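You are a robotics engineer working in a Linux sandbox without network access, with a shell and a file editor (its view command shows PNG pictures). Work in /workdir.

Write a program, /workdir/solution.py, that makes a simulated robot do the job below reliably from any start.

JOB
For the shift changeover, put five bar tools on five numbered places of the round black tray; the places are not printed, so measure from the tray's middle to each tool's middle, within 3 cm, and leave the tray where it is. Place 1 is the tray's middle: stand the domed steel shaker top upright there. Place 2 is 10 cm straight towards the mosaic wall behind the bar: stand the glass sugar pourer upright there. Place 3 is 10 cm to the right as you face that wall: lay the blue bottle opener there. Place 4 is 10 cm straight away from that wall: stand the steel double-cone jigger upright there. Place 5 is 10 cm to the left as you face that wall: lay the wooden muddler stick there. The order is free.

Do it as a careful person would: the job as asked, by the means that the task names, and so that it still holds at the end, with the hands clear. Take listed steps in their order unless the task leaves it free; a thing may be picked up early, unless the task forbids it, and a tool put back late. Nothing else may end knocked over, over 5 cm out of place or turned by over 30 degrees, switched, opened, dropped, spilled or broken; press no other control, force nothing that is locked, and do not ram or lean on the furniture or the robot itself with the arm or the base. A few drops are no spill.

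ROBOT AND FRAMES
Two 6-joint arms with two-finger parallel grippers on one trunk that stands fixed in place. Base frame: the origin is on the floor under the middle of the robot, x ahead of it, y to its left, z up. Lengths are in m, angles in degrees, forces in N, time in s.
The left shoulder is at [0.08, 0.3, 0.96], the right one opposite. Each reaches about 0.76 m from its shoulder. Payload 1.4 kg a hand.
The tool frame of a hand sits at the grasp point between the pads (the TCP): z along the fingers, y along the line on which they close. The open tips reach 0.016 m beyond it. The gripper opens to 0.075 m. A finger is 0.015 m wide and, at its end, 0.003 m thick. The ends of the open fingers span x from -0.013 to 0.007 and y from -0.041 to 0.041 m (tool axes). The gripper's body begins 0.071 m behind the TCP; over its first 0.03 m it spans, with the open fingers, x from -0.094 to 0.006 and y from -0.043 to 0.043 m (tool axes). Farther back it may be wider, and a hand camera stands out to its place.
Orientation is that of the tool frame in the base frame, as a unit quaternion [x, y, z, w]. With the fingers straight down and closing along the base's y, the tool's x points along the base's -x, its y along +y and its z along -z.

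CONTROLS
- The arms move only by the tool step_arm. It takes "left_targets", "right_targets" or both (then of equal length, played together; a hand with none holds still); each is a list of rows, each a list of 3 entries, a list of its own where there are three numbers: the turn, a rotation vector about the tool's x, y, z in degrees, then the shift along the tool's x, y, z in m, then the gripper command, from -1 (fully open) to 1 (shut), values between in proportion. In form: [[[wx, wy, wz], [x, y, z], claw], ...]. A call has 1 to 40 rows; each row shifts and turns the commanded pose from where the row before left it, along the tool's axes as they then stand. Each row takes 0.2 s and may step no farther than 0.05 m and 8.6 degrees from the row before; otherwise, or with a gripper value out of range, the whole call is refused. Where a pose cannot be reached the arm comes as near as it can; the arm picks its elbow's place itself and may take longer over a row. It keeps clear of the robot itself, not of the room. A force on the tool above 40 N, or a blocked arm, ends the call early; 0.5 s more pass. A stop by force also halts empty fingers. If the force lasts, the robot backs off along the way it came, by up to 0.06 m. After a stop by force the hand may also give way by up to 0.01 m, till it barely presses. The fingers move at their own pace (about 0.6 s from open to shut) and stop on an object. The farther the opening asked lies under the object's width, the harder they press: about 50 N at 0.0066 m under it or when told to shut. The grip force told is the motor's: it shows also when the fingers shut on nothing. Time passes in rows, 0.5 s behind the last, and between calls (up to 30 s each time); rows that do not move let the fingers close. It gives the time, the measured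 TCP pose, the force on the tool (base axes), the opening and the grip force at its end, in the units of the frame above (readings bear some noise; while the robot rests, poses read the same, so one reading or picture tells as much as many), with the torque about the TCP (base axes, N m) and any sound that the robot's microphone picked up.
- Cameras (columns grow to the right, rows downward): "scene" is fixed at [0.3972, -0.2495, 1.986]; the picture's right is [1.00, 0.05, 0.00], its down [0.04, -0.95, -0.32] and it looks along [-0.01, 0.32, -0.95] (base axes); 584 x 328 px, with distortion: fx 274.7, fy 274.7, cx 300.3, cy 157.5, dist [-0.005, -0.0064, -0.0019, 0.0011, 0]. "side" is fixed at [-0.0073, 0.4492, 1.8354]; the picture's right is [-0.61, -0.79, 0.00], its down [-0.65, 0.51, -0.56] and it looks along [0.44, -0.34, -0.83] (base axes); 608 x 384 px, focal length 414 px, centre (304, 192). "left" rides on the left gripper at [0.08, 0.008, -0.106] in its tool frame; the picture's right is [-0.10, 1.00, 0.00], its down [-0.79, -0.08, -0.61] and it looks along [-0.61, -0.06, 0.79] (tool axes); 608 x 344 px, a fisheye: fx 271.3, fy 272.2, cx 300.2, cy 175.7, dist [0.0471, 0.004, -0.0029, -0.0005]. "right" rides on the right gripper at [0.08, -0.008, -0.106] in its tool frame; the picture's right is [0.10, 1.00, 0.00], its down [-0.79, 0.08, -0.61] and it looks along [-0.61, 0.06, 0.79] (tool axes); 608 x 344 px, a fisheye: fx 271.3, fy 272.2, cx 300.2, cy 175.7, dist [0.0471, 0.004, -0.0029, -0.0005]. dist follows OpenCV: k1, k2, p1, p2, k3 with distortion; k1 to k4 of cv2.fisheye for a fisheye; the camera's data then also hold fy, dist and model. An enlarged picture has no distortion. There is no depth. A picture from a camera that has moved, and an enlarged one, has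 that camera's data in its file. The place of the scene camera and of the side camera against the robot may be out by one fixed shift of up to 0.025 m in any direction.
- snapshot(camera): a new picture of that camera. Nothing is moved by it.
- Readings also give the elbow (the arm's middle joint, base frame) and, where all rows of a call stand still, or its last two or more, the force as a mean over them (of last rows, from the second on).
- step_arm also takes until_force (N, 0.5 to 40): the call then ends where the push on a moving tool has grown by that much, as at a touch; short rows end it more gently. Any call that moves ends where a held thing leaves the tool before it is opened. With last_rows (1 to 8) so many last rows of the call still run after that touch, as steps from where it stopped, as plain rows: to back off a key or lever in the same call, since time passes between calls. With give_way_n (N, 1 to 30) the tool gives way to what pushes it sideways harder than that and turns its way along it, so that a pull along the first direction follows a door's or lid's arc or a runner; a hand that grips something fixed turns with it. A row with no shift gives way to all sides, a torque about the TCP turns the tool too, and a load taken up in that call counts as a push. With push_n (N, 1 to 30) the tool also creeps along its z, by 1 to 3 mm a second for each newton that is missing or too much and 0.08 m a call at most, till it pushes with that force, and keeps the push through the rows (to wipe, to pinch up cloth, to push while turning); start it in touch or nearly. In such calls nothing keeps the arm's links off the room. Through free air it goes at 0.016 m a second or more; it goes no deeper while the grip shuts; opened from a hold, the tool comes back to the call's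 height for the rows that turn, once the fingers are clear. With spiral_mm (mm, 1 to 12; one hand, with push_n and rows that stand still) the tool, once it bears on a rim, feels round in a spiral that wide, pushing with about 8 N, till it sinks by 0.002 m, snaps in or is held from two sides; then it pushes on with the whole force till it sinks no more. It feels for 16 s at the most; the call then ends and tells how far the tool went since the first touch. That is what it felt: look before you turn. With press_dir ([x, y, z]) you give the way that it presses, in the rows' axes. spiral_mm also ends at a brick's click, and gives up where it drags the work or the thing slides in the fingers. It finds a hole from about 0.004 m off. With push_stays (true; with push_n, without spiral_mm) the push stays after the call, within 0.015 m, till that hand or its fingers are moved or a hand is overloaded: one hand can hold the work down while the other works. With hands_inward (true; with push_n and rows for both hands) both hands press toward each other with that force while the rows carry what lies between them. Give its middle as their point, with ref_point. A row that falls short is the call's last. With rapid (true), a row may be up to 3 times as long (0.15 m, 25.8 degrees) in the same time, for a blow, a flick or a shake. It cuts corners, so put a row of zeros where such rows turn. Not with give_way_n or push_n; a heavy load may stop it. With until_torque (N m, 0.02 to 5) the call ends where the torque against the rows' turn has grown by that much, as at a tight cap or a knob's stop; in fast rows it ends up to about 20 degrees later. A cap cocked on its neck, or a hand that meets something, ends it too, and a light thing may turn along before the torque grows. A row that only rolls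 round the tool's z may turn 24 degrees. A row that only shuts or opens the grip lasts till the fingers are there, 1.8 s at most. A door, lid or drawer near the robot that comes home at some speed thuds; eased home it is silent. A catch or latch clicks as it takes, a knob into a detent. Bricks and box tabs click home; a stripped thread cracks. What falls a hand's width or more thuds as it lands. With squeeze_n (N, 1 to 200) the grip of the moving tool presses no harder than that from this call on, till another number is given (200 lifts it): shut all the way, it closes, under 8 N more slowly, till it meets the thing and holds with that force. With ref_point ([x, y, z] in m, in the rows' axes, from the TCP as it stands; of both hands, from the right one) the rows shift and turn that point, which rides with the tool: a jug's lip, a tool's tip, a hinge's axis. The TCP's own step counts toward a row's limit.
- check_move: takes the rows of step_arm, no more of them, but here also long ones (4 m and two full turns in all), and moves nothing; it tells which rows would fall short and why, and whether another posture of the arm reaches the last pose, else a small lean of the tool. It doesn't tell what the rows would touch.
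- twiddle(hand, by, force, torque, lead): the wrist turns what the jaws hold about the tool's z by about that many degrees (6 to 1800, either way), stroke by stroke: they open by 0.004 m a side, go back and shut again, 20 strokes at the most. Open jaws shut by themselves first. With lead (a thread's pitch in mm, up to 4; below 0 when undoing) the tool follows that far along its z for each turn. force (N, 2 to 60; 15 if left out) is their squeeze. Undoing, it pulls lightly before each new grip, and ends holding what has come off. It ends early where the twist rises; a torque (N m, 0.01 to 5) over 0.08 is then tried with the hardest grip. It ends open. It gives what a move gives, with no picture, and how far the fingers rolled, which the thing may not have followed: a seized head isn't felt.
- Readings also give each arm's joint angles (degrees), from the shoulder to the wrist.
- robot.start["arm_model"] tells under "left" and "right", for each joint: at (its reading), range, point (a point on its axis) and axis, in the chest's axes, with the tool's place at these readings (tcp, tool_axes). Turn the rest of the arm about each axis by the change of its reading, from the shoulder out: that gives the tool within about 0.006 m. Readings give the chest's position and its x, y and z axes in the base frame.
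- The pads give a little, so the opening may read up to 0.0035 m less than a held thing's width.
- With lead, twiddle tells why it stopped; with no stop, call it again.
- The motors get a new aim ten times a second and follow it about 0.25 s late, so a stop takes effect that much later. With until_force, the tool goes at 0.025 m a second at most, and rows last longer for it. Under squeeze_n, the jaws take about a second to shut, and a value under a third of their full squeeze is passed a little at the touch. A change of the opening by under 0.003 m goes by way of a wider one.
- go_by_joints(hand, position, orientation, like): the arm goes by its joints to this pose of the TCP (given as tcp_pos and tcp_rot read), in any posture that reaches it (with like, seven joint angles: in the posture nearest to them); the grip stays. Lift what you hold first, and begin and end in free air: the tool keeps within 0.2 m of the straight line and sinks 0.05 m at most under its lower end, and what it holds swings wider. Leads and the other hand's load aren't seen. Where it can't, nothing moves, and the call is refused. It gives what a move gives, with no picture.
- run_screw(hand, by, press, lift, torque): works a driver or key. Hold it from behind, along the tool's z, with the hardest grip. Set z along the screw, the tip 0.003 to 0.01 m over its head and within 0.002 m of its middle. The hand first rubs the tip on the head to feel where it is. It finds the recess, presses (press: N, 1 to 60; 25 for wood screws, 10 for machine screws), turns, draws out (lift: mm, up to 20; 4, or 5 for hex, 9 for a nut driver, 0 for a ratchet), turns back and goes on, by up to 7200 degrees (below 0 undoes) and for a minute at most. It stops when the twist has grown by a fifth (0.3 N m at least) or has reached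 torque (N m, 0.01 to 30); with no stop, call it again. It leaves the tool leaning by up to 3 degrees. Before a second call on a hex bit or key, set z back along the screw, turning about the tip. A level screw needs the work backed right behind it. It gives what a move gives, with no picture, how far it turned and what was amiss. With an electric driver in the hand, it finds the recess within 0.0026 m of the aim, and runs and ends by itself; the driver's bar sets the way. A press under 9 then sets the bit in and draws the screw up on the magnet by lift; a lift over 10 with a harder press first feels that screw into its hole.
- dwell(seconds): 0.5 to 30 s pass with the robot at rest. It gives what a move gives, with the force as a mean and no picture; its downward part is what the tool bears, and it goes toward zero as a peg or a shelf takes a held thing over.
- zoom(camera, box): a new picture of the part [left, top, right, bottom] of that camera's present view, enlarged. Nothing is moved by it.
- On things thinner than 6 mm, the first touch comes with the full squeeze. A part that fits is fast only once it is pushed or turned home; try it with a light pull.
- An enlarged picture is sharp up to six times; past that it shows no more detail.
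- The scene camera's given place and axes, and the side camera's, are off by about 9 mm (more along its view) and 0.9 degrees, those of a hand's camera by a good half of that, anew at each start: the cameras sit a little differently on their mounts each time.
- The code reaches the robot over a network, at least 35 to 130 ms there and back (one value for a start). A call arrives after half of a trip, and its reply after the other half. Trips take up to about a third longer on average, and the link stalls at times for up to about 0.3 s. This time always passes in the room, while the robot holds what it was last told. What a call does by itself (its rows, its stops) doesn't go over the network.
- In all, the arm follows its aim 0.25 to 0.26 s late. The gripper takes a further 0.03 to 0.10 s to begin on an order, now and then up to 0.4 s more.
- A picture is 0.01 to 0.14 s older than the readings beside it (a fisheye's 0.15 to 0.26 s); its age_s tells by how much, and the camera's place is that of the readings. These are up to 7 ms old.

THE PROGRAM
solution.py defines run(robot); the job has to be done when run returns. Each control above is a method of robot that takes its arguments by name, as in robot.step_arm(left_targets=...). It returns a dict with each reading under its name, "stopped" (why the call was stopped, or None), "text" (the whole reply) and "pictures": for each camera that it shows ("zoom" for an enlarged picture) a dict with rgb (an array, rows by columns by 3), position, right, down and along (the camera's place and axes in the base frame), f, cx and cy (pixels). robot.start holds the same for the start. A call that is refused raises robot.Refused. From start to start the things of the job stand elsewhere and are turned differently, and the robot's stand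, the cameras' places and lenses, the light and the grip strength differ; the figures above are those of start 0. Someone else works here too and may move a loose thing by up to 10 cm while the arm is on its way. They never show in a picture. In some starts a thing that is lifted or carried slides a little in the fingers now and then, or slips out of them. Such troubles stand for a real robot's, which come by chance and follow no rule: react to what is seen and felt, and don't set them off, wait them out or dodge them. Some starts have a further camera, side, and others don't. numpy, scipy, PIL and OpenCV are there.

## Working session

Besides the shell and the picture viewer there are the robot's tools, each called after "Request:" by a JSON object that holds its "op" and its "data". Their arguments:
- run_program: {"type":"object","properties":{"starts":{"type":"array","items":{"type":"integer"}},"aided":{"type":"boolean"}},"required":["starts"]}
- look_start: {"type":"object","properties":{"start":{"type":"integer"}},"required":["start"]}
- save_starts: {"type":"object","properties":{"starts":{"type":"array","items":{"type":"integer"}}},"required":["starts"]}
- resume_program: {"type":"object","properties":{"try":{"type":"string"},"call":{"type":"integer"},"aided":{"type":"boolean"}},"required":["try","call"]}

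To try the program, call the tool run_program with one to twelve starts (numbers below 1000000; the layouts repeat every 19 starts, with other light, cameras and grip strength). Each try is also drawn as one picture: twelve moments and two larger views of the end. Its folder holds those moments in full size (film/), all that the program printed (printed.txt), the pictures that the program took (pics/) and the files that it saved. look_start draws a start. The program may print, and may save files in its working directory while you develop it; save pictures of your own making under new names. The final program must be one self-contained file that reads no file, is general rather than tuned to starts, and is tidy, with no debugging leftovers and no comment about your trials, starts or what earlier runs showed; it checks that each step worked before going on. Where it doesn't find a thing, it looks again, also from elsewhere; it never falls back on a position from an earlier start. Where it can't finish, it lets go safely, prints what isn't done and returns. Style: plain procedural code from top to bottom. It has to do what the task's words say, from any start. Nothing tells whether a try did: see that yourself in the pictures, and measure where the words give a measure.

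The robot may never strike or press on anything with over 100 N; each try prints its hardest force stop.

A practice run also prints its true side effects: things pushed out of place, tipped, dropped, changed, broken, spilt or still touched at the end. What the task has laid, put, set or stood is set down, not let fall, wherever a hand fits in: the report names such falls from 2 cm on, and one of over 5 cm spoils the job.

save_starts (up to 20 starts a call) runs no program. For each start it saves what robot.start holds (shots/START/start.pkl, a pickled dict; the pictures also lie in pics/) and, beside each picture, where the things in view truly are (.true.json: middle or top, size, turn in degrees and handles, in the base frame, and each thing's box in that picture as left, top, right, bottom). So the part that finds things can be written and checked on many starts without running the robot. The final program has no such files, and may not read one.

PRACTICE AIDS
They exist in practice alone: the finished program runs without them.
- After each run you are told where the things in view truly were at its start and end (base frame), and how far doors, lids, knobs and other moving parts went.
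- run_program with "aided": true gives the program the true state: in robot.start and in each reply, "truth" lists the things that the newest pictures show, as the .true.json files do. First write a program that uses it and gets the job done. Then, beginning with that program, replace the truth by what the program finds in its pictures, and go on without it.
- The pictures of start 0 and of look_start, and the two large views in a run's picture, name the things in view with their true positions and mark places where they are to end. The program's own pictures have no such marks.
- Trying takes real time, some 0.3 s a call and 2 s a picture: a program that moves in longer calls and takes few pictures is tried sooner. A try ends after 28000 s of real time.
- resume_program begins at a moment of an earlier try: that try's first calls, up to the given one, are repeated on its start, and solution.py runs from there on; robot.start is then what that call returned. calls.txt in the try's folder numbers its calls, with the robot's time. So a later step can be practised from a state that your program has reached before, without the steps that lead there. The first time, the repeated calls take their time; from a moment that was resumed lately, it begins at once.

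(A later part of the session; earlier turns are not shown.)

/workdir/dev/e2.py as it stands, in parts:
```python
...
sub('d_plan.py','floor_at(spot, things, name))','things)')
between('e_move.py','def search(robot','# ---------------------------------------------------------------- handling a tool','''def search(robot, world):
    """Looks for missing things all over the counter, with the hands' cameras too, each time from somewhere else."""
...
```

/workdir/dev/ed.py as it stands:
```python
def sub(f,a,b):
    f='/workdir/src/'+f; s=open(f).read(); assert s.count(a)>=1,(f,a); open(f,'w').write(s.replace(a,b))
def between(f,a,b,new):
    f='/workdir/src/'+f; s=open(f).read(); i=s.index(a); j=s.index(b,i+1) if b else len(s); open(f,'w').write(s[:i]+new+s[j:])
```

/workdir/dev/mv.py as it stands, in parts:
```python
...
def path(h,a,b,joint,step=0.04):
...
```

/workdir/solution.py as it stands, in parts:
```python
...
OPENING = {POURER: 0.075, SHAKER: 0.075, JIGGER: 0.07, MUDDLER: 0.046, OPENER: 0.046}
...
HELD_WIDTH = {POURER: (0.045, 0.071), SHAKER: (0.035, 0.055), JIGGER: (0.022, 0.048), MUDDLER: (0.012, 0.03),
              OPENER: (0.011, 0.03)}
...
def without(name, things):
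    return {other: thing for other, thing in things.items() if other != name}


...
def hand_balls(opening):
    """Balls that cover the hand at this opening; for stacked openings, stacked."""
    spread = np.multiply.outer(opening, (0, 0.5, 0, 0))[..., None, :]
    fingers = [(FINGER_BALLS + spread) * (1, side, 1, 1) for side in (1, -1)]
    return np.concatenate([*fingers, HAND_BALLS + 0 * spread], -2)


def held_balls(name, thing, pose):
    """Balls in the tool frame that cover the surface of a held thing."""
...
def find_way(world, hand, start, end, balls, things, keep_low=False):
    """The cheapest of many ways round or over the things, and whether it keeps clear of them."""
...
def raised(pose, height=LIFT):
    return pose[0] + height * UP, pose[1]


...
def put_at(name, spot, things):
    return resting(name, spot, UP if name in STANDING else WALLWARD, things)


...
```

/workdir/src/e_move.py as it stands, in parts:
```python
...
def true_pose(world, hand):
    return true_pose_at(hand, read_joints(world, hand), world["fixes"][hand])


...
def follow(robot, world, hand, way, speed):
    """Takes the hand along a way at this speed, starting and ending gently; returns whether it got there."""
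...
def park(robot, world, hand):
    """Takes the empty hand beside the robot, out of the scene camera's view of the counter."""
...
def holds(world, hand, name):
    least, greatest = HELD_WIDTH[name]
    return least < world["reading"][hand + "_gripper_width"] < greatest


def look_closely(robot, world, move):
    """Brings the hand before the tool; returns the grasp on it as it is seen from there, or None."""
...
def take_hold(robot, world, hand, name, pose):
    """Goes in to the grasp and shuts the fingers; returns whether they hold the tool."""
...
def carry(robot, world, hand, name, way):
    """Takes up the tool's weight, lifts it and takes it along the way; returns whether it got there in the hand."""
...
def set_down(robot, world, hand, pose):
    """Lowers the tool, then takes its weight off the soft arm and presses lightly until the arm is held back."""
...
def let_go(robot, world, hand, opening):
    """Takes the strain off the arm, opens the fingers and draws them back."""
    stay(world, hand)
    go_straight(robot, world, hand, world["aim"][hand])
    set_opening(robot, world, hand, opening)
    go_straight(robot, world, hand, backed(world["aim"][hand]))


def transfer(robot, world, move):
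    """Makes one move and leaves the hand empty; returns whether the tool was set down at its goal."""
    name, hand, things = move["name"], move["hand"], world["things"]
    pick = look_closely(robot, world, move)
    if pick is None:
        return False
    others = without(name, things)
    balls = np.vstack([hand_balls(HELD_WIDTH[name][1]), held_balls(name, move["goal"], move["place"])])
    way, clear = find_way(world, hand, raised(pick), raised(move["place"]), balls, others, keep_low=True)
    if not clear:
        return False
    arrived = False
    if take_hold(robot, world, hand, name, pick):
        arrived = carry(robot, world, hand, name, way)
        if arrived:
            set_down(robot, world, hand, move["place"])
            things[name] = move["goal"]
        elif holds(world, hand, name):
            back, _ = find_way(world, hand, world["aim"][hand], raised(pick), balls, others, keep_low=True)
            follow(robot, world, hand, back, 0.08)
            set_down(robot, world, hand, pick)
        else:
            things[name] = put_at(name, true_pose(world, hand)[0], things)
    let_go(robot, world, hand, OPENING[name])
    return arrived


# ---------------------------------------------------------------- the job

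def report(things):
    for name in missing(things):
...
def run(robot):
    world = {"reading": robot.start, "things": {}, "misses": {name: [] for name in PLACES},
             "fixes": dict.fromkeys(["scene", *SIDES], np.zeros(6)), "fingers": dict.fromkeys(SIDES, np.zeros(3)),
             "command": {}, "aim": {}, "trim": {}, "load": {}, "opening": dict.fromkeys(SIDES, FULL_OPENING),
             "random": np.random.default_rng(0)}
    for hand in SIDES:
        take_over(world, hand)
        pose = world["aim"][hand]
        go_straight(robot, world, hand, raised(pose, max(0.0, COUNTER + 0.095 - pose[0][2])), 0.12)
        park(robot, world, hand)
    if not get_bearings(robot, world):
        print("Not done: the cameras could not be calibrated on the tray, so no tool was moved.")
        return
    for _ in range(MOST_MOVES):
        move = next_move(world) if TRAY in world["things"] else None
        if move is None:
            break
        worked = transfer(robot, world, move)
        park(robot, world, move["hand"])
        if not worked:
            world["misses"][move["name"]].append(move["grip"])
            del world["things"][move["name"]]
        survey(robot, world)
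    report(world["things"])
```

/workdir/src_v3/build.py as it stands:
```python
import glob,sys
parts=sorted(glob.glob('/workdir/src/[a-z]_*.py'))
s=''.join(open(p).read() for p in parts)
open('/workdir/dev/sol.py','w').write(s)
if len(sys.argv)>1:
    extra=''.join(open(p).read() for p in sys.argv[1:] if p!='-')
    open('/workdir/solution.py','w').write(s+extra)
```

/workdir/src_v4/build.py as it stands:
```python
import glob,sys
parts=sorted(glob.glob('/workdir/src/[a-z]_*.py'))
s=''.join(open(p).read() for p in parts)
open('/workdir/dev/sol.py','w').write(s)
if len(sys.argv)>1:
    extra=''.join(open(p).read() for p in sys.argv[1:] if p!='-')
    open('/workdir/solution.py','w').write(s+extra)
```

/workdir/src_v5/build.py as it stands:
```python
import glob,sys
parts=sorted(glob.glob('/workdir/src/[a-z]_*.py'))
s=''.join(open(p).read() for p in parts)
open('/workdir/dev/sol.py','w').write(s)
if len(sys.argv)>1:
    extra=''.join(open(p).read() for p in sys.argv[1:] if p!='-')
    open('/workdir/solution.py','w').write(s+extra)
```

Request:
{"op": "run_program", "data": {"starts": [107,108,109,110,111,112,113,114,115,116,117,118]}}

```text
start 107: the program ran to its end; ended at 345 s after 169 calls; force stops 0; side effects: none; picture: runs/026_start107/film.png
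truly, at the start (base frame, m): shaker top middle [0.501, -0.206, 0.946], turned 82.0 degrees; round tray middle [0.559, 0.081, 0.912], turned -90.0 degrees; sugar pourer middle [0.666, -0.278, 0.967], turned 109.0 degrees; bottle opener middle [0.546, -0.358, 0.912], turned 0.0 degrees; jigger middle [0.647, 0.526, 0.944], turned 12.0 degrees; muddler middle [0.494, 0.394, 0.914], turned 0.0 degrees
truly, at the end (base frame, m): shaker top middle [0.562, 0.079, 0.95], turned 113.0 degrees; round tray middle [0.559, 0.081, 0.912], turned -90.0 degrees; sugar pourer middle [0.666, 0.083, 0.971], turned 130.0 degrees; bottle opener middle [0.562, -0.019, 0.916], turned 2.0 degrees; jigger middle [0.461, 0.083, 0.948], turned -38.0 degrees; muddler middle [0.563, 0.174, 0.918], turned 0.0 degrees

start 108: the program ran to its end; ended at 335 s after 147 calls; force stops 0; side effects: none; picture: runs/026_start108/film.png
truly, at the start (base frame, m): shaker top middle [0.52, -0.182, 0.946], turned -13.0 degrees; round tray middle [0.572, 0.115, 0.912], turned -90.0 degrees; sugar pourer middle [0.664, -0.169, 0.967], turned 114.0 degrees; bottle opener middle [0.637, -0.271, 0.912], turned 0.0 degrees; jigger middle [0.667, 0.443, 0.944], turned 152.0 degrees; muddler middle [0.651, 0.372, 0.914], turned 0.0 degrees
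truly, at the end (base frame, m): shaker top middle [0.571, 0.11, 0.95], turned 18.0 degrees; round tray middle [0.572, 0.115, 0.912], turned -90.0 degrees; sugar pourer middle [0.682, 0.114, 0.971], turned 174.0 degrees; bottle opener middle [0.58, 0.014, 0.916], turned 0.0 degrees; jigger middle [0.466, 0.12, 0.948], turned 122.0 degrees; muddler middle [0.57, 0.208, 0.918], turned 0.0 degrees

start 109: the program ran to its end; ended at 344 s after 148 calls; force stops 0; side effects: none; picture: runs/026_start109/film.png
truly, at the start (base frame, m): shaker top middle [0.519, -0.158, 0.946], turned 6.0 degrees; round tray middle [0.52, 0.099, 0.912], turned -90.0 degrees; sugar pourer middle [0.674, -0.17, 0.967], turned -56.0 degrees; bottle opener middle [0.612, -0.313, 0.912], turned 0.0 degrees; jigger middle [0.541, 0.52, 0.944], turned 177.0 degrees; muddler middle [0.646, 0.352, 0.914], turned 0.0 degrees
truly, at the end (base frame, m): shaker top middle [0.527, 0.097, 0.95], turned 26.0 degrees; round tray middle [0.52, 0.099, 0.912], turned -90.0 degrees; sugar pourer middle [0.628, 0.098, 0.971], turned -26.0 degrees; bottle opener middle [0.523, 0.0, 0.916], turned 1.0 degrees; jigger middle [0.422, 0.098, 0.948], turned 127.0 degrees; muddler middle [0.517, 0.193, 0.918], turned 0.0 degrees

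start 110: the program ran to its end; ended at 354 s after 142 calls; force stops 0; side effects: none; picture: runs/026_start110/film.png
truly, at the start (base frame, m): shaker top middle [0.416, -0.194, 0.946], turned 82.0 degrees; round tray middle [0.581, 0.088, 0.912], turned -90.0 degrees; sugar pourer middle [0.528, -0.173, 0.967], turned -127.0 degrees; bottle opener middle [0.56, -0.409, 0.912], turned 0.0 degrees; jigger middle [0.489, 0.549, 0.944], turned 97.0 degrees; muddler middle [0.577, 0.31, 0.914], turned 0.0 degrees
truly, at the end (base frame, m): shaker top middle [0.584, 0.087, 0.95], turned 113.0 degrees; round tray middle [0.581, 0.088, 0.912], turned -90.0 degrees; sugar pourer middle [0.686, 0.085, 0.971], turned -98.0 degrees; bottle opener middle [0.579, -0.011, 0.916], turned 1.0 degrees; jigger middle [0.487, 0.091, 0.948], turned 42.0 degrees; muddler middle [0.589, 0.184, 0.918], turned 0.0 degrees

start 111: the program ran to its end; ended at 343 s after 155 calls; force stops 0; side effects: none; picture: runs/026_start111/film.png
truly, at the start (base frame, m): shaker top middle [0.559, -0.339, 0.946], turned -15.0 degrees; round tray middle [0.526, -0.063, 0.912], turned -90.0 degrees; sugar pourer middle [0.68, -0.385, 0.967], turned 120.0 degrees; bottle opener middle [0.51, -0.506, 0.912], turned 0.0 degrees; jigger middle [0.571, 0.346, 0.944], turned -105.0 degrees; muddler middle [0.645, 0.178, 0.914], turned 0.0 degrees
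truly, at the end (base frame, m): shaker top middle [0.532, -0.063, 0.95], turned 21.0 degrees; round tray middle [0.526, -0.063, 0.912], turned -90.0 degrees; sugar pourer middle [0.626, -0.066, 0.971], turned 160.0 degrees; bottle opener middle [0.525, -0.162, 0.916], turned 2.0 degrees; jigger middle [0.432, -0.066, 0.948], turned -156.0 degrees; muddler middle [0.529, 0.032, 0.918], turned 0.0 degrees

start 112: the program ran to its end; ended at 347 s after 147 calls; force stops 0; side effects: none; picture: runs/026_start112/film.png
truly, at the start (base frame, m): shaker top middle [0.42, -0.11, 0.946], turned -90.0 degrees; round tray middle [0.483, 0.123, 0.912], turned -90.0 degrees; sugar pourer middle [0.677, -0.182, 0.967], turned -35.0 degrees; bottle opener middle [0.545, -0.186, 0.912], turned 0.0 degrees; jigger middle [0.501, 0.59, 0.944], turned 116.0 degrees; muddler middle [0.478, 0.368, 0.914], turned 0.0 degrees
truly, at the end (base frame, m): shaker top middle [0.486, 0.121, 0.95], turned -61.0 degrees; round tray middle [0.483, 0.123, 0.912], turned -90.0 degrees; sugar pourer middle [0.59, 0.119, 0.971], turned -5.0 degrees; bottle opener middle [0.49, 0.022, 0.916], turned 0.0 degrees; jigger middle [0.389, 0.123, 0.948], turned 57.0 degrees; muddler middle [0.487, 0.216, 0.918], turned 1.0 degrees

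start 113: the program ran to its end; ended at 356 s after 157 calls; force stops 0; side effects: none; picture: runs/026_start113/film.png
truly, at the start (base frame, m): shaker top middle [0.474, -0.104, 0.946], turned 10.0 degrees; round tray middle [0.419, 0.144, 0.912], turned -90.0 degrees; sugar pourer middle [0.694, -0.036, 0.967], turned 76.0 degrees; bottle opener middle [0.563, -0.277, 0.912], turned 0.0 degrees; jigger middle [0.601, 0.516, 0.944], turned 94.0 degrees; muddler middle [0.616, 0.405, 0.914], turned 0.0 degrees
truly, at the end (base frame, m): shaker top middle [0.42, 0.143, 0.95], turned 29.0 degrees; round tray middle [0.419, 0.144, 0.912], turned -90.0 degrees; sugar pourer middle [0.524, 0.141, 0.971], turned 76.0 degrees; bottle opener middle [0.426, 0.043, 0.916], turned 1.0 degrees; jigger middle [0.322, 0.144, 0.948], turned 43.0 degrees; muddler middle [0.42, 0.237, 0.918], turned 0.0 degrees

start 114: the program ran to its end; ended at 347 s after 148 calls; force stops 0; side effects: none; picture: runs/026_start114/film.png
truly, at the start (base frame, m): shaker top middle [0.401, -0.261, 0.946], turned 151.0 degrees; round tray middle [0.527, 0.028, 0.912], turned -90.0 degrees; sugar pourer middle [0.514, -0.212, 0.967], turned 91.0 degrees; bottle opener middle [0.499, -0.364, 0.912], turned 0.0 degrees; jigger middle [0.499, 0.541, 0.944], turned -11.0 degrees; muddler middle [0.521, 0.391, 0.914], turned 0.0 degrees
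truly, at the end (base frame, m): shaker top middle [0.533, 0.027, 0.95], turned 171.0 degrees; round tray middle [0.527, 0.028, 0.912], turned -90.0 degrees; sugar pourer middle [0.625, 0.026, 0.971], turned 111.0 degrees; bottle opener middle [0.528, -0.075, 0.916], turned 0.0 degrees; jigger middle [0.43, 0.031, 0.948], turned -66.0 degrees; muddler middle [0.531, 0.121, 0.918], turned 1.0 degrees

start 115: the program ran to its end; ended at 439 s after 198 calls; force stops 0; side effects: none; picture: runs/026_start115/film.png
truly, at the start (base frame, m): shaker top middle [0.505, -0.155, 0.946], turned -44.0 degrees; round tray middle [0.485, 0.106, 0.912], turned -90.0 degrees; sugar pourer middle [0.734, -0.088, 0.967], turned -174.0 degrees; bottle opener middle [0.529, -0.372, 0.912], turned 0.0 degrees; jigger middle [0.454, 0.34, 0.944], turned 107.0 degrees; muddler middle [0.604, 0.37, 0.914], turned 0.0 degrees
truly, at the end (base frame, m): shaker top middle [0.489, 0.106, 0.95], turned -34.0 degrees; round tray middle [0.485, 0.106, 0.912], turned -90.0 degrees; sugar pourer middle [0.59, 0.108, 0.971], turned -131.0 degrees; bottle opener middle [0.487, 0.006, 0.916], turned 1.0 degrees; jigger middle [0.389, 0.109, 0.948], turned 68.0 degrees; muddler middle [0.481, 0.2, 0.918], turned 0.0 degrees

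start 116: the program ran to its end; ended at 442 s after 187 calls; force stops 0; side effects: none; picture: runs/026_start116/film.png
truly, at the start (base frame, m): shaker top middle [0.507, -0.153, 0.946], turned 44.0 degrees; round tray middle [0.476, 0.127, 0.912], turned -90.0 degrees; sugar pourer middle [0.649, -0.229, 0.967], turned -172.0 degrees; bottle opener middle [0.528, -0.409, 0.912], turned 0.0 degrees; jigger middle [0.622, 0.547, 0.944], turned -95.0 degrees; muddler middle [0.561, 0.379, 0.914], turned 0.0 degrees
truly, at the end (base frame, m): shaker top middle [0.481, 0.128, 0.95], turned 59.0 degrees; round tray middle [0.476, 0.127, 0.912], turned -90.0 degrees; sugar pourer middle [0.581, 0.126, 0.971], turned -145.0 degrees; bottle opener middle [0.476, 0.027, 0.916], turned -1.0 degrees; jigger middle [0.375, 0.13, 0.948], turned -143.0 degrees; muddler middle [0.478, 0.221, 0.918], turned 1.0 degrees

start 117: the program ran to its end; ended at 428 s after 198 calls; force stops 0; side effects: none; picture: runs/026_start117/film.png
truly, at the start (base frame, m): shaker top middle [0.408, -0.197, 0.946], turned -145.0 degrees; round tray middle [0.513, 0.081, 0.912], turned -90.0 degrees; sugar pourer middle [0.649, -0.158, 0.967], turned 103.0 degrees; bottle opener middle [0.485, -0.369, 0.912], turned 0.0 degrees; jigger middle [0.464, 0.424, 0.944], turned 88.0 degrees; muddler middle [0.558, 0.308, 0.914], turned 0.0 degrees
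truly, at the end (base frame, m): shaker top middle [0.524, 0.082, 0.95], turned -125.0 degrees; round tray middle [0.513, 0.08, 0.912], turned -90.0 degrees; sugar pourer middle [0.623, 0.082, 0.971], turned 124.0 degrees; bottle opener middle [0.513, -0.021, 0.916], turned 2.0 degrees; jigger middle [0.417, 0.08, 0.948], turned 38.0 degrees; muddler middle [0.512, 0.174, 0.918], turned 0.0 degrees

start 118: the program ran to its end; ended at 395 s after 160 calls; force stops 0; side effects: none; picture: runs/026_start118/film.png
truly, at the start (base frame, m): shaker top middle [0.458, -0.048, 0.946], turned -98.0 degrees; round tray middle [0.54, 0.275, 0.912], turned -90.0 degrees; sugar pourer middle [0.669, -0.069, 0.967], turned -29.0 degrees; bottle opener middle [0.463, -0.207, 0.912], turned 0.0 degrees; jigger middle [0.545, 0.681, 0.944], turned 86.0 degrees; muddler middle [0.426, 0.575, 0.914], turned 0.0 degrees
truly, at the end (base frame, m): shaker top middle [0.545, 0.272, 0.95], turned -57.0 degrees; round tray middle [0.54, 0.275, 0.912], turned -90.0 degrees; sugar pourer middle [0.645, 0.272, 0.971], turned 1.0 degrees; bottle opener middle [0.546, 0.172, 0.916], turned 1.0 degrees; jigger middle [0.441, 0.277, 0.948], turned 46.0 degrees; muddler middle [0.538, 0.367, 0.918], turned 0.0 degrees
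```

```bash
cd /workdir/runs; ls 026_start115; for d in 026_*; do echo "== $d: printed: $(cat $d/printed.txt | tr '\n' '|' | cut -c1-300)"; grep -iE "left the tool|blocked|stopp|refus|thud|fell" $d/calls.txt | cut -c1-200; done; head -20 026_start115/calls.txt; cat ../dev/st.py
```

```text
calls.txt
film
film.png
pics
printed.txt
solution.py
== 026_start107: printed: 
== 026_start108: printed: 
== 026_start109: printed: 
== 026_start110: printed: 
== 026_start111: printed: 
== 026_start112: printed: 
== 026_start113: printed: 
== 026_start114: printed: 
== 026_start115: printed: 
== 026_start116: printed: 
== 026_start117: printed: 
== 026_start118: printed: 
1 2.2 s step_arm
2 7.8 s step_arm
3 8.7 s go_by_joints
4 10.9 s step_arm
5 16.6 s step_arm
6 17.4 s go_by_joints
7 17.5 s zoom
8 17.7 s zoom
9 17.8 s zoom
10 17.9 s zoom
11 18.1 s zoom
12 18.2 s zoom
13 18.3 s zoom
14 18.5 s zoom
15 53.7 s step_arm
16 53.8 s snapshot
17 57.5 s step_arm
18 57.6 s snapshot
19 60.1 s step_arm
20 60.2 s snapshot
"""batch summary"""
from lg import *
import os
NM={'round tray':TRAY}
for f in sorted(glob.glob('/workdir/runs/%s_*/log.pkl'%sys.argv[1]),key=lambda f:(f.split('/')[3][:3],int(f.split('start')[1].split('/')[0]))):
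    L=pickle.load(open(f,'rb')); n=0; ov=0; ev=[]; T={}; moves=0; cur=''; low=1; T0=None
    for e in L:
        if e[0]=='refused': ev.append('REFUSED '+e[3][:60])
        if e[0]=='call':
            n+=1; r=e[3]
            for t in r.get('truth') or []: T[NM.get(t['name'],t['name'])]=t
            if r.get('stopped'): ev.append('%d %s: %s'%(n,cur,r['stopped'][:62].replace('stopped in ','')))
            for k in r:
                if 'reach' in k or 'sound' in k or 'hear' in k: ev.append('%d %s %s'%(n,k[:30],str(r[k])[:30]))
        if e[0]=='note':
            k,v=e[1],e[2]
            if k=='next_move' and v[0]: moves+=1; cur=v[0]['name'][:4]
            if k=='find_close_up':
                d=v[2][1]['middle']-v[1]['middle']
                if v[2][0]<.42 or np.linalg.norm(d)>.014: ev.append('%d look %s %.2f %s'%(n,cur,v[2][0],mm(d)))
            if k=='overviews': ov+=1; ov>2 and ov%2 and ev.append('%d HANDSEARCH'%n)
            if k in('calibrate','find_way','grip','carry') and not (v[0] if k=='calibrate' else v): ev.append('%d %s %s FAILED'%(n,cur,k))
    if T:
        err={a:np.hypot(*(np.array(T[a]['centre'])-T[TRAY]['centre']-PLACES[a])[:2]) for a in PLACES}
        s='worst %2d %s'%(1000*max(err.values()),max(err,key=err.get)[:4])+''.join(' TILT '+a for a in PLACES if T[a]['tilt']>3)
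    else: s=''
    print(f.split('/')[3],'moves',moves,s,' | '.join(ev))
```

View /workdir/runs/026_start115/film.png

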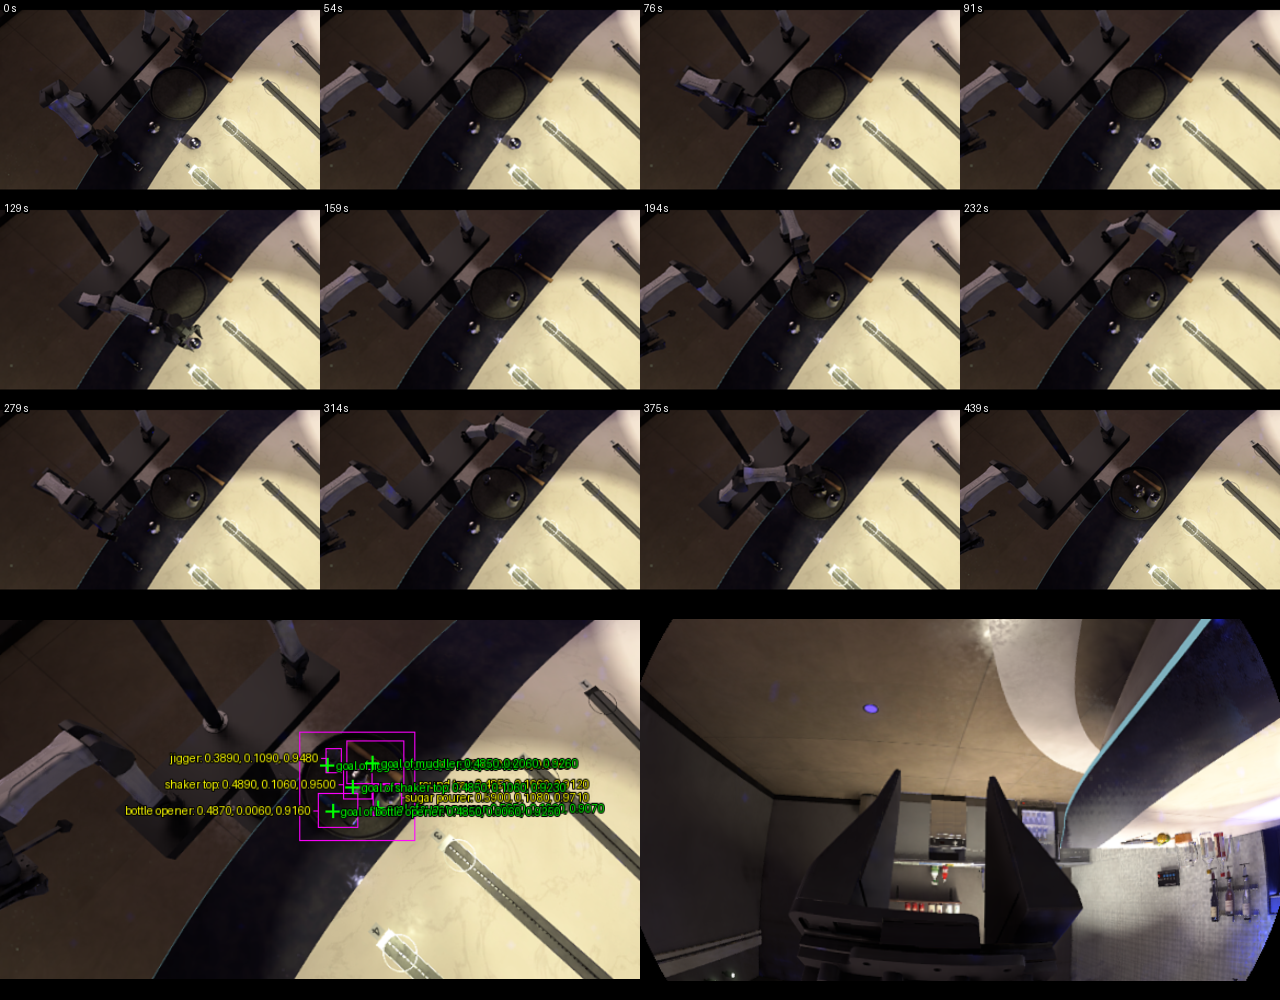

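```bash
cd /workdir/src; python - <<'E'
import sys; sys.path.insert(0,'/workdir/dev')
from ed import sub, between
between('e_move.py','def transfer(robot, world, move):','# ---------------------------------------------------------------- the job','''def transfer(robot, world, move):
    """Makes one move and leaves the hand empty; returns what went wrong with the tool, or None."""
    name, hand, things = move["name"], move["hand"], world["things"]
    pick = look_closely(robot, world, move)
    if pick is None:
        return "was not met where it was expected"
    others = without(name, things)
    balls = np.vstack([hand_balls(HELD_WIDTH[name][1]), held_balls(name, move["goal"], move["place"])])
    way, clear = find_way(world, hand, raised(pick), raised(move["place"]), balls, others, keep_low=True)
    if not clear:
        return "has no clear way to its goal"
    if not take_hold(robot, world, hand, name, pick):
        trouble = "was not gripped"
    elif carry(robot, world, hand, name, way):
        trouble = None
        set_down(robot, world, hand, move["place"])
        things[name] = move["goal"]
    elif holds(world, hand, name):
        trouble = "did not reach its goal and was put back"
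        back, _ = find_way(world, hand, world["aim"][hand], raised(pick), balls, others, keep_low=True)
        follow(robot, world, hand, back, 0.08)
        set_down(robot, world, hand, pick)
    else:
        trouble = "slipped out of the fingers"
        things[name] = put_at(name, true_pose(world, hand)[0], things)
    let_go(robot, world, hand, OPENING[name])
    return trouble


''')
sub('e_move.py','''        worked = transfer(robot, world, move)
        park(robot, world, move["hand"])
        if not worked:
''','''        trouble = transfer(robot, world, move)
        park(robot, world, move["hand"])
        if trouble:
            print(f"The {move['name']} {trouble}; looking for it again.")
''')
E
python build.py -; cd ..; diff dev/clean_v1.py solution.py; python -c "import solution"; cat > dev/cs.py <<'E'
"""clean-run summary: moves and printed lines"""
import glob,sys
for d in sorted(glob.glob('/workdir/runs/%s_*'%sys.argv[1]),key=lambda f:(f.split('/')[3][:3],int(f.split('start')[1]))):
    c=[l.split()[3] for l in open(d+'/calls.txt')]
    # a move = exactly one snapshot between two parks
    seg=' '.join(c).split('go_by_joints'); n=[s.count('snapshot') for s in seg]
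    print(d.split('/')[3],'moves',n.count(1),'overviews',sum(k>1 for k in n),'|',open(d+'/printed.txt').read().strip().replace('\n',' | '))
E
python dev/cs.py 026
```

```text
1216c1216
<     """Makes one move and leaves the hand empty; returns whether the tool was set down at its goal."""
---
>     """Makes one move and leaves the hand empty; returns what went wrong with the tool, or None."""
1220c1220
<         return False
---
>         return "was not met where it was expected"
1225,1237c1225,1239
<         return False
<     arrived = False
<     if take_hold(robot, world, hand, name, pick):
<         arrived = carry(robot, world, hand, name, way)
<         if arrived:
<             set_down(robot, world, hand, move["place"])
<             things[name] = move["goal"]
<         elif holds(world, hand, name):
<             back, _ = find_way(world, hand, world["aim"][hand], raised(pick), balls, others, keep_low=True)
<             follow(robot, world, hand, back, 0.08)
<             set_down(robot, world, hand, pick)
<         else:
<             things[name] = put_at(name, true_pose(world, hand)[0], things)
---
>         return "has no clear way to its goal"
>     if not take_hold(robot, world, hand, name, pick):
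>         trouble = "was not gripped"
>     elif carry(robot, world, hand, name, way):
>         trouble = None
>         set_down(robot, world, hand, move["place"])
>         things[name] = move["goal"]
>     elif holds(world, hand, name):
>         trouble = "did not reach its goal and was put back"
>         back, _ = find_way(world, hand, world["aim"][hand], raised(pick), balls, others, keep_low=True)
>         follow(robot, world, hand, back, 0.08)
>         set_down(robot, world, hand, pick)
>     else:
>         trouble = "slipped out of the fingers"
>         things[name] = put_at(name, true_pose(world, hand)[0], things)
1239c1241
<     return arrived
---
>     return trouble
1269c1271
<         worked = transfer(robot, world, move)
---
>         trouble = transfer(robot, world, move)
1271c1273,1274
<         if not worked:
---
>         if trouble:
>             print(f"The {move['name']} {trouble}; looking for it again.")
026_start107 moves 5 overviews 2 | 
026_start108 moves 5 overviews 2 | 
026_start109 moves 5 overviews 2 | 
026_start110 moves 5 overviews 2 | 
026_start111 moves 5 overviews 2 | 
026_start112 moves 5 overviews 2 | 
026_start113 moves 5 overviews 2 | 
026_start114 moves 5 overviews 2 | 
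026_start115 moves 6 overviews 4 | 
026_start116 moves 6 overviews 4 | 
026_start117 moves 6 overviews 4 | 
026_start118 moves 6 overviews 2 | 
```

Request:
{"op": "run_program", "data": {"starts": [119,120,121,122,123,124,125,126,127,128,129,130]}}

```text
start 119: the program ran to its end; ended at 337 s after 154 calls; force stops 0; side effects: none; picture: runs/027_start119/film.png
truly, at the start (base frame, m): shaker top middle [0.476, -0.11, 0.946], turned -84.0 degrees; round tray middle [0.542, 0.144, 0.912], turned -90.0 degrees; sugar pourer middle [0.622, -0.251, 0.967], turned 143.0 degrees; bottle opener middle [0.513, -0.373, 0.912], turned 0.0 degrees; jigger middle [0.582, 0.558, 0.944], turned 58.0 degrees; muddler middle [0.592, 0.391, 0.914], turned 0.0 degrees
truly, at the end (base frame, m): shaker top middle [0.547, 0.144, 0.95], turned -65.0 degrees; round tray middle [0.542, 0.144, 0.912], turned -90.0 degrees; sugar pourer middle [0.644, 0.146, 0.971], turned -176.0 degrees; bottle opener middle [0.542, 0.046, 0.916], turned 1.0 degrees; jigger middle [0.448, 0.158, 0.948], turned 14.0 degrees; muddler middle [0.545, 0.24, 0.918], turned 0.0 degrees

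start 120: the program ran to its end; ended at 340 s after 153 calls; force stops 0; side effects: none; picture: runs/027_start120/film.png
truly, at the start (base frame, m): shaker top middle [0.48, -0.21, 0.946], turned 12.0 degrees; round tray middle [0.549, 0.041, 0.912], turned -90.0 degrees; sugar pourer middle [0.695, -0.248, 0.967], turned -65.0 degrees; bottle opener middle [0.499, -0.439, 0.912], turned 0.0 degrees; jigger middle [0.545, 0.431, 0.944], turned 59.0 degrees; muddler middle [0.572, 0.246, 0.914], turned 0.0 degrees
truly, at the end (base frame, m): shaker top middle [0.554, 0.042, 0.95], turned 42.0 degrees; round tray middle [0.549, 0.041, 0.912], turned -90.0 degrees; sugar pourer middle [0.651, 0.043, 0.971], turned -45.0 degrees; bottle opener middle [0.551, -0.059, 0.916], turned 3.0 degrees; jigger middle [0.454, 0.043, 0.948], turned 9.0 degrees; muddler middle [0.55, 0.135, 0.918], turned 0.0 degrees

start 121: the program ran to its end; ended at 351 s after 143 calls; force stops 0; side effects: none; picture: runs/027_start121/film.png
truly, at the start (base frame, m): shaker top middle [0.425, -0.195, 0.946], turned 168.0 degrees; round tray middle [0.61, 0.071, 0.912], turned -90.0 degrees; sugar pourer middle [0.641, -0.188, 0.967], turned 122.0 degrees; bottle opener middle [0.476, -0.412, 0.912], turned 0.0 degrees; jigger middle [0.482, 0.442, 0.944], turned 74.0 degrees; muddler middle [0.526, 0.384, 0.914], turned 0.0 degrees
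truly, at the end (base frame, m): shaker top middle [0.619, 0.063, 0.95], turned -155.0 degrees; round tray middle [0.61, 0.071, 0.912], turned -90.0 degrees; sugar pourer middle [0.709, 0.07, 0.971], turned 122.0 degrees; bottle opener middle [0.613, -0.028, 0.916], turned 0.0 degrees; jigger middle [0.516, 0.072, 0.948], turned 24.0 degrees; muddler middle [0.613, 0.164, 0.918], turned 0.0 degrees

start 122: the program ran to its end; ended at 742 s after 298 calls; force stops 0; side effects: none; picture: runs/027_start122/film.png
truly, at the start (base frame, m): shaker top middle [0.491, -0.178, 0.946], turned 10.0 degrees; round tray middle [0.579, 0.058, 0.912], turned -90.0 degrees; sugar pourer middle [0.635, -0.195, 0.967], turned -155.0 degrees; bottle opener middle [0.571, -0.296, 0.912], turned 0.0 degrees; jigger middle [0.596, 0.375, 0.944], turned 64.0 degrees; muddler middle [0.525, 0.291, 0.914], turned 0.0 degrees
truly, at the end (base frame, m): shaker top middle [0.549, 0.042, 0.938], turned -19.0 degrees; round tray middle [0.579, 0.058, 0.912], turned -90.0 degrees; sugar pourer middle [0.675, 0.06, 0.971], turned -134.0 degrees; bottle opener middle [0.58, -0.043, 0.916], turned 2.0 degrees; jigger middle [0.485, 0.058, 0.948], turned 25.0 degrees; muddler middle [0.586, 0.149, 0.918], turned 0.0 degrees
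The shaker top slipped out of the fingers; looking for it again.
Not done: the shaker top was not found.

start 123: the program ran to its end; ended at 352 s after 156 calls; force stops 0; side effects: none; picture: runs/027_start123/film.png
truly, at the start (base frame, m): shaker top middle [0.468, -0.203, 0.946], turned 175.0 degrees; round tray middle [0.498, 0.138, 0.912], turned -90.0 degrees; sugar pourer middle [0.58, -0.159, 0.967], turned 144.0 degrees; bottle opener middle [0.666, -0.265, 0.912], turned 0.0 degrees; jigger middle [0.678, 0.498, 0.944], turned 149.0 degrees; muddler middle [0.646, 0.386, 0.914], turned 0.0 degrees
truly, at the end (base frame, m): shaker top middle [0.506, 0.144, 0.95], turned -154.0 degrees; round tray middle [0.498, 0.138, 0.912], turned -90.0 degrees; sugar pourer middle [0.604, 0.139, 0.971], turned 174.0 degrees; bottle opener middle [0.511, 0.04, 0.916], turned -1.0 degrees; jigger middle [0.407, 0.14, 0.948], turned 98.0 degrees; muddler middle [0.497, 0.231, 0.918], turned 1.0 degrees

start 124: the program ran to its end; ended at 332 s after 149 calls; force stops 0; side effects: none; picture: runs/027_start124/film.png
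truly, at the start (base frame, m): shaker top middle [0.487, -0.367, 0.946], turned 179.0 degrees; round tray middle [0.566, -0.102, 0.912], turned -90.0 degrees; sugar pourer middle [0.662, -0.473, 0.967], turned -59.0 degrees; bottle opener middle [0.495, -0.472, 0.912], turned 0.0 degrees; jigger middle [0.647, 0.296, 0.944], turned 102.0 degrees; muddler middle [0.602, 0.15, 0.914], turned 0.0 degrees
truly, at the end (base frame, m): shaker top middle [0.569, -0.1, 0.95], turned -151.0 degrees; round tray middle [0.566, -0.102, 0.912], turned -90.0 degrees; sugar pourer middle [0.671, -0.1, 0.971], turned -29.0 degrees; bottle opener middle [0.566, -0.2, 0.916], turned 1.0 degrees; jigger middle [0.47, -0.1, 0.948], turned 53.0 degrees; muddler middle [0.57, -0.007, 0.918], turned -8.0 degrees

start 125: the program ran to its end; ended at 345 s after 148 calls; force stops 0; side effects: none; picture: runs/027_start125/film.png
truly, at the start (base frame, m): shaker top middle [0.62, -0.224, 0.946], turned -67.0 degrees; round tray middle [0.623, 0.049, 0.912], turned -90.0 degrees; sugar pourer middle [0.803, -0.208, 0.967], turned -176.0 degrees; bottle opener middle [0.742, -0.368, 0.912], turned 0.0 degrees; jigger middle [0.704, 0.514, 0.944], turned 105.0 degrees; muddler middle [0.635, 0.341, 0.914], turned 0.0 degrees
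truly, at the end (base frame, m): shaker top middle [0.631, 0.048, 0.95], turned -48.0 degrees; round tray middle [0.623, 0.049, 0.912], turned -90.0 degrees; sugar pourer middle [0.729, 0.047, 0.971], turned -146.0 degrees; bottle opener middle [0.614, -0.05, 0.916], turned 4.0 degrees; jigger middle [0.528, 0.051, 0.948], turned 55.0 degrees; muddler middle [0.625, 0.142, 0.918], turned 0.0 degrees

start 126: the program ran to its end; ended at 339 s after 154 calls; force stops 0; side effects: none; picture: runs/027_start126/film.png
truly, at the start (base frame, m): shaker top middle [0.501, -0.206, 0.946], turned 82.0 degrees; round tray middle [0.559, 0.081, 0.912], turned -90.0 degrees; sugar pourer middle [0.666, -0.278, 0.967], turned 109.0 degrees; bottle opener middle [0.546, -0.358, 0.912], turned 0.0 degrees; jigger middle [0.647, 0.526, 0.944], turned 12.0 degrees; muddler middle [0.494, 0.394, 0.914], turned 0.0 degrees
truly, at the end (base frame, m): shaker top middle [0.569, 0.084, 0.95], turned 103.0 degrees; round tray middle [0.559, 0.081, 0.912], turned -90.0 degrees; sugar pourer middle [0.659, 0.078, 0.971], turned 129.0 degrees; bottle opener middle [0.563, -0.016, 0.916], turned 1.0 degrees; jigger middle [0.463, 0.082, 0.948], turned -38.0 degrees; muddler middle [0.563, 0.174, 0.918], turned 0.0 degrees

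start 127: the program ran to its end; ended at 427 s after 190 calls; force stops 0; side effects: none; picture: runs/027_start127/film.png
truly, at the start (base frame, m): shaker top middle [0.52, -0.182, 0.946], turned -13.0 degrees; round tray middle [0.572, 0.115, 0.912], turned -90.0 degrees; sugar pourer middle [0.664, -0.169, 0.967], turned 114.0 degrees; bottle opener middle [0.637, -0.271, 0.912], turned 0.0 degrees; jigger middle [0.667, 0.443, 0.944], turned 152.0 degrees; muddler middle [0.651, 0.372, 0.914], turned 0.0 degrees
truly, at the end (base frame, m): shaker top middle [0.576, 0.115, 0.95], turned -4.0 degrees; round tray middle [0.572, 0.115, 0.912], turned -90.0 degrees; sugar pourer middle [0.674, 0.114, 0.971], turned 124.0 degrees; bottle opener middle [0.571, 0.016, 0.916], turned -1.0 degrees; jigger middle [0.477, 0.115, 0.948], turned 122.0 degrees; muddler middle [0.569, 0.21, 0.918], turned 0.0 degrees
The shaker top was not met where it was expected; looking for it again.

start 128: the program ran to its end; ended at 344 s after 155 calls; force stops 0; side effects: none; picture: runs/027_start128/film.png
truly, at the start (base frame, m): shaker top middle [0.519, -0.158, 0.946], turned 6.0 degrees; round tray middle [0.52, 0.099, 0.912], turned -90.0 degrees; sugar pourer middle [0.674, -0.17, 0.967], turned -56.0 degrees; bottle opener middle [0.612, -0.313, 0.912], turned 0.0 degrees; jigger middle [0.541, 0.52, 0.944], turned 177.0 degrees; muddler middle [0.646, 0.352, 0.914], turned 0.0 degrees
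truly, at the end (base frame, m): shaker top middle [0.525, 0.096, 0.95], turned 26.0 degrees; round tray middle [0.52, 0.099, 0.912], turned -90.0 degrees; sugar pourer middle [0.629, 0.097, 0.971], turned -26.0 degrees; bottle opener middle [0.525, -0.001, 0.916], turned 1.0 degrees; jigger middle [0.423, 0.098, 0.948], turned 127.0 degrees; muddler middle [0.519, 0.193, 0.918], turned 0.0 degrees

start 129: the program ran to its end; ended at 344 s after 154 calls; force stops 0; side effects: none; picture: runs/027_start129/film.png
truly, at the start (base frame, m): shaker top middle [0.416, -0.194, 0.946], turned 82.0 degrees; round tray middle [0.581, 0.088, 0.912], turned -90.0 degrees; sugar pourer middle [0.528, -0.173, 0.967], turned -127.0 degrees; bottle opener middle [0.56, -0.409, 0.912], turned 0.0 degrees; jigger middle [0.489, 0.549, 0.944], turned 97.0 degrees; muddler middle [0.577, 0.31, 0.914], turned 0.0 degrees
truly, at the end (base frame, m): shaker top middle [0.585, 0.087, 0.95], turned 122.0 degrees; round tray middle [0.581, 0.088, 0.912], turned -90.0 degrees; sugar pourer middle [0.684, 0.085, 0.971], turned -97.0 degrees; bottle opener middle [0.586, -0.011, 0.916], turned 1.0 degrees; jigger middle [0.484, 0.09, 0.948], turned 37.0 degrees; muddler middle [0.586, 0.181, 0.918], turned 0.0 degrees

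start 130: the program ran to its end; ended at 409 s after 194 calls; force stops 0; side effects: none; picture: runs/027_start130/film.png
truly, at the start (base frame, m): shaker top middle [0.559, -0.339, 0.946], turned -15.0 degrees; round tray middle [0.526, -0.063, 0.912], turned -90.0 degrees; sugar pourer middle [0.68, -0.385, 0.967], turned 120.0 degrees; bottle opener middle [0.51, -0.506, 0.912], turned 0.0 degrees; jigger middle [0.571, 0.346, 0.944], turned -105.0 degrees; muddler middle [0.645, 0.178, 0.914], turned 0.0 degrees
truly, at the end (base frame, m): shaker top middle [0.527, -0.063, 0.95], turned 44.0 degrees; round tray middle [0.526, -0.063, 0.912], turned -90.0 degrees; sugar pourer middle [0.627, -0.067, 0.971], turned 160.0 degrees; bottle opener middle [0.526, -0.163, 0.916], turned 1.0 degrees; jigger middle [0.43, -0.063, 0.948], turned -155.0 degrees; muddler middle [0.528, 0.032, 0.918], turned 0.0 degrees
The shaker top was not met where it was expected; looking for it again.
```

```bash
cd /workdir; python dev/cs.py 027; cd runs/027_start122; awk '{printf "%s:%s:%s ", $1,$2,$4} END{print ""}' calls.txt | sed 's/step_arm/S/g; s/go_by_joints/PARK\n/g; s/snapshot/SNAP/g; s/[0-9]*:[0-9.]*:zoom //g'; ls pics | wc -l; ls pics | head -30; cat ../../dev/sp.py; cat ../../dev/wrap_drop.py
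```

```text
027_start119 moves 5 overviews 2 | 
027_start120 moves 5 overviews 2 | 
027_start121 moves 5 overviews 2 | 
027_start122 moves 5 overviews 14 | The shaker top slipped out of the fingers; looking for it again. | Not done: the shaker top was not found.
027_start123 moves 5 overviews 2 | 
027_start124 moves 5 overviews 2 | 
027_start125 moves 5 overviews 2 | 
027_start126 moves 5 overviews 2 | 
027_start127 moves 6 overviews 4 | The shaker top was not met where it was expected; looking for it again.
027_start128 moves 5 overviews 2 | 
027_start129 moves 5 overviews 2 | 
027_start130 moves 6 overviews 4 | The shaker top was not met where it was expected; looking for it again.
1:1.4:S 2:7.7:S 3:8.6:PARK
 4:10.0:S 5:15.4:S 6:16.3:PARK
 15:52.6:S 16:52.8:SNAP 17:56.7:S 18:56.8:SNAP 19:59.4:S 20:59.5:SNAP 21:66.7:S 22:67.6:PARK
 23:74.5:S 24:74.6:SNAP 25:78.4:S 26:78.5:SNAP 27:80.9:S 28:81.1:SNAP 29:88.8:S 30:89.6:PARK
 39:113.3:S 40:113.4:SNAP 41:118.2:S 42:120.4:S 43:122.3:S 44:123.3:S 45:124.9:S 46:128.2:S 47:130.6:S 48:132.6:S 49:134.2:S 50:135.3:S 51:137.7:S 52:144.9:S 53:145.8:PARK
 62:159.0:S 63:159.2:SNAP 64:163.2:S 65:165.0:S 66:166.8:S 67:168.6:S 68:170.0:S 69:173.2:S 70:174.6:S 71:175.8:S 72:178.3:S 73:186.2:S 74:187.1:PARK
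 83:197.2:S 84:197.3:SNAP 85:200.5:S 86:200.7:SNAP 87:203.2:S 88:203.3:SNAP 89:209.9:S 90:210.8:PARK
 91:217.6:S 92:217.8:SNAP 93:221.8:S 94:221.9:SNAP 95:224.4:S 96:224.5:SNAP 97:232.4:S 98:233.2:PARK
 107:270.6:S 108:270.8:SNAP 109:275.2:S 110:277.0:S 111:279.1:S 112:280.6:S 113:282.8:S 114:287.4:S 115:290.3:S 116:293.9:S 117:295.9:S 118:296.9:S 119:299.3:S 120:308.1:S 121:308.9:PARK
 130:319.4:S 131:319.5:SNAP 132:323.6:S 133:323.8:SNAP 134:326.3:S 135:326.4:SNAP 136:334.1:S 137:334.9:PARK
 138:341.6:S 139:341.8:SNAP 140:345.4:S 141:345.5:SNAP 142:348.1:S 143:348.2:SNAP 144:355.2:S 145:356.0:PARK
 154:392.6:S 155:392.7:SNAP 156:397.7:S 157:399.5:S 158:401.3:S 159:402.9:S 160:404.5:S 161:408.5:S 162:411.0:S 163:412.8:S 164:414.4:S 165:415.5:S 166:417.9:S 167:426.3:S 168:427.2:PARK
 177:437.7:S 178:437.8:SNAP 179:441.3:S 180:441.4:SNAP 181:444.0:S 182:444.1:SNAP 183:451.0:S 184:451.8:PARK
 185:459.2:S 186:459.3:SNAP 187:463.1:S 188:463.2:SNAP 189:465.7:S 190:465.9:SNAP 191:473.9:S 192:474.7:PARK
 201:511.8:S 202:511.9:SNAP 203:515.7:S 204:515.8:SNAP 205:518.4:S 206:518.5:SNAP 207:526.7:S 208:527.5:PARK
 209:533.9:S 210:534.0:SNAP 211:537.6:S 212:537.7:SNAP 213:540.2:S 214:540.3:SNAP 215:547.1:S 216:547.9:PARK
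 225:584.3:S 226:584.4:SNAP 227:588.0:S 228:589.8:S 229:591.6:S 230:593.1:S 231:594.5:S 232:595.6:S 233:597.0:S 234:602.5:S 235:604.9:S 236:606.7:S 237:608.5:S 238:610.4:S 239:611.4:S 240:613.8:S 241:621.8:S 242:622.6:PARK
 251:633.2:S 252:633.3:SNAP 253:636.7:S 254:636.9:SNAP 255:639.4:S 256:639.6:SNAP 257:646.1:S 258:646.9:PARK
 259:654.2:S 260:654.3:SNAP 261:657.8:S 262:657.9:SNAP 263:660.4:S 264:660.5:SNAP 265:668.3:S 266:669.2:PARK
 275:705.4:S 276:705.5:SNAP 277:708.7:S 278:708.9:SNAP 279:711.4:S 280:711.5:SNAP 281:718.1:S 282:718.9:PARK
 283:726.1:S 284:726.2:SNAP 285:729.8:S 286:730.0:SNAP 287:732.5:S 288:732.6:SNAP 289:740.3:S 290:741.2:PARK
 
310
000_left.json
000_left.png
000_right.json
000_right.png
000_scene.json
000_scene.png
000_side.json
000_side.png
009_zoom.json
009_zoom.png
010_zoom.json
010_zoom.png
011_zoom.json
011_zoom.png
012_zoom.json
012_zoom.png
013_zoom.json
013_zoom.png
014_zoom.json
014_zoom.png
015_zoom.json
015_zoom.png
016_zoom.json
016_zoom.png
019_left.json
019_left.png
021_left.json
021_left.png
024_left.json
024_left.png
"""slip events"""
from lg import *
NM={'round tray':TRAY}
for f in sorted(glob.glob('/workdir/runs/0[123]*/log.pkl')):
    run=f.split('/')[3]
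    if run<'017': continue
    L=load(run); n=0; T={}; pend=None; mv=0; t0=0
    for e in L:
        if e[0]=='note' and e[1]=='next_move' and e[2][0]: M=e[2][0]; mv+=1; frm=np.array(T[M['name']]['centre']) if M['name'] in T else None
        if e[0]=='call':
            n+=1
            for t in e[3].get('truth') or []:
                nm=NM.get(t['name'],t['name'])
                if pend and nm==M['name'] and e[1]=='zoom':
                    c=np.array(t['centre']); tr=np.array(T[TRAY]['centre'])
                    print(run,'move',mv,nm,pend['s'],'of',pend['rows'],'dt %.1f'%pend['dt'],'moved',mm(c-frm),'r %d -> %d'%(1000*apart(frm,tr),1000*apart(c,tr)),'tilt',t['tilt']); pend=None
                T[nm]=t
            if e[3].get('stopped') and 'left the tool' in e[3]['stopped']:
                pend=dict(s=e[3]['stopped'][11:18],rows=len([v for k,v in e[2].items() if 'targets' in k][0]),dt=e[3]['t']-t0)
            if 't' in e[3]: t0=e[3]['t']


# ======== development logging (not part of the final program)
import pickle as _pk, time as _tm, traceback as _tb, copy as _cp
_LOG = []
class _Spy:
    def __init__(s, r): s.r = r; s.start = r.start; s.Refused = r.Refused
    def __getattr__(s, n):
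        f = getattr(s.r, n)
        def g(**k):
            try: r = f(**k)
            except s.r.Refused as e:
                _LOG.append(('refused', n, k, str(e))); raise
            _LOG.append(('call', n, k, _slim(r))); return r
        return g
def _slim(r):
    r = dict(r); r['pictures'] = {c: {**p, 'rgb': cv2.imencode('.png', p['rgb'])[1].tobytes()} for c, p in (r.get('pictures') or {}).items()}
    return r
def _note(name, what):
    f = globals()[name]
    def g(*a, **k):
        _LOG.append(('enter', name)); t = _tm.process_time(); r = f(*a, **k)
        _LOG.append(('note', name, _cp.deepcopy(what(a, r)), _tm.process_time() - t)); return r
    globals()[name] = g
_note('next_move', lambda a, r: (r, a[0]['things']))
_note('find', lambda a, r: (a[2], r, len(a[1])))
_note('find_close_up', lambda a, r: (a[1], a[2], r))
_note('find_fingers', lambda a, r: r)
_note('calibrate', lambda a, r: (r, a[0]['things'], a[0]['fixes'], a[0]['fixes'], a[0]['fingers']))
_note('survey', lambda a, r: a[1]['things'])
_note('overviews', lambda a, r: len(r))
_note('find_way', lambda a, r: r[1])
_note('follow', lambda a, r: (a[2], a[3][1], true_pose(a[1], a[2]), a[1]['trim'][a[2]], r, a[1]['command'][a[2]], read_joints(a[1], a[2]), a[1]['load'][a[2]]))
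for _n in ('look_closely', 'grip', 'carry'): _note(_n, lambda a, r: r is not None and (isinstance(r, tuple) or bool(r)))
_run = run
def run(robot):
    _LOG.append(('start', _slim(robot.start)))
    try: _run(_Spy(robot))
    except Exception: print(_tb.format_exc()[-900:])
    _pk.dump(_LOG, open('log.pkl', 'wb'))

# ======== development only: let one thing go over the rim, to practise the recovery
import time as _t2
_carry = carry
_rng = np.random.default_rng(int(_t2.time() * 1000) % 100000)
_victim = [[MUDDLER, MUDDLER, OPENER][_rng.integers(3)]]
def carry(robot, world, hand, name, way):
    if _victim and name == _victim[0]:
        _victim.pop()
        r = _rng.uniform(0.165, 0.195)
        shares = np.linspace(0, 1, 200); poses = along_way(hand, way, shares)
        i = np.argmax(apart(poses[0], world['things'][TRAY]['middle']) < r)
        world["trim"][hand], world["load"][hand] = np.zeros(6), WEIGHT[name]
        go_straight(robot, world, hand, world["aim"][hand], 0.04)
        for j in (i // 3, 2 * i // 3, i):
            go_straight(robot, world, hand, (poses[0][j], poses[1][j]), 0.11)
        set_opening(robot, world, hand, 0.075)
        take_over(world, hand)
        print('DROP', name, 'r %.3f' % r, 'lift %.3f' % (poses[0][i][2] - way[0][0][2] + LIFT))
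        _LOG.append(('note', 'drop', (name, r), 0))
        return False
    return _carry(robot, world, hand, name, way)
```

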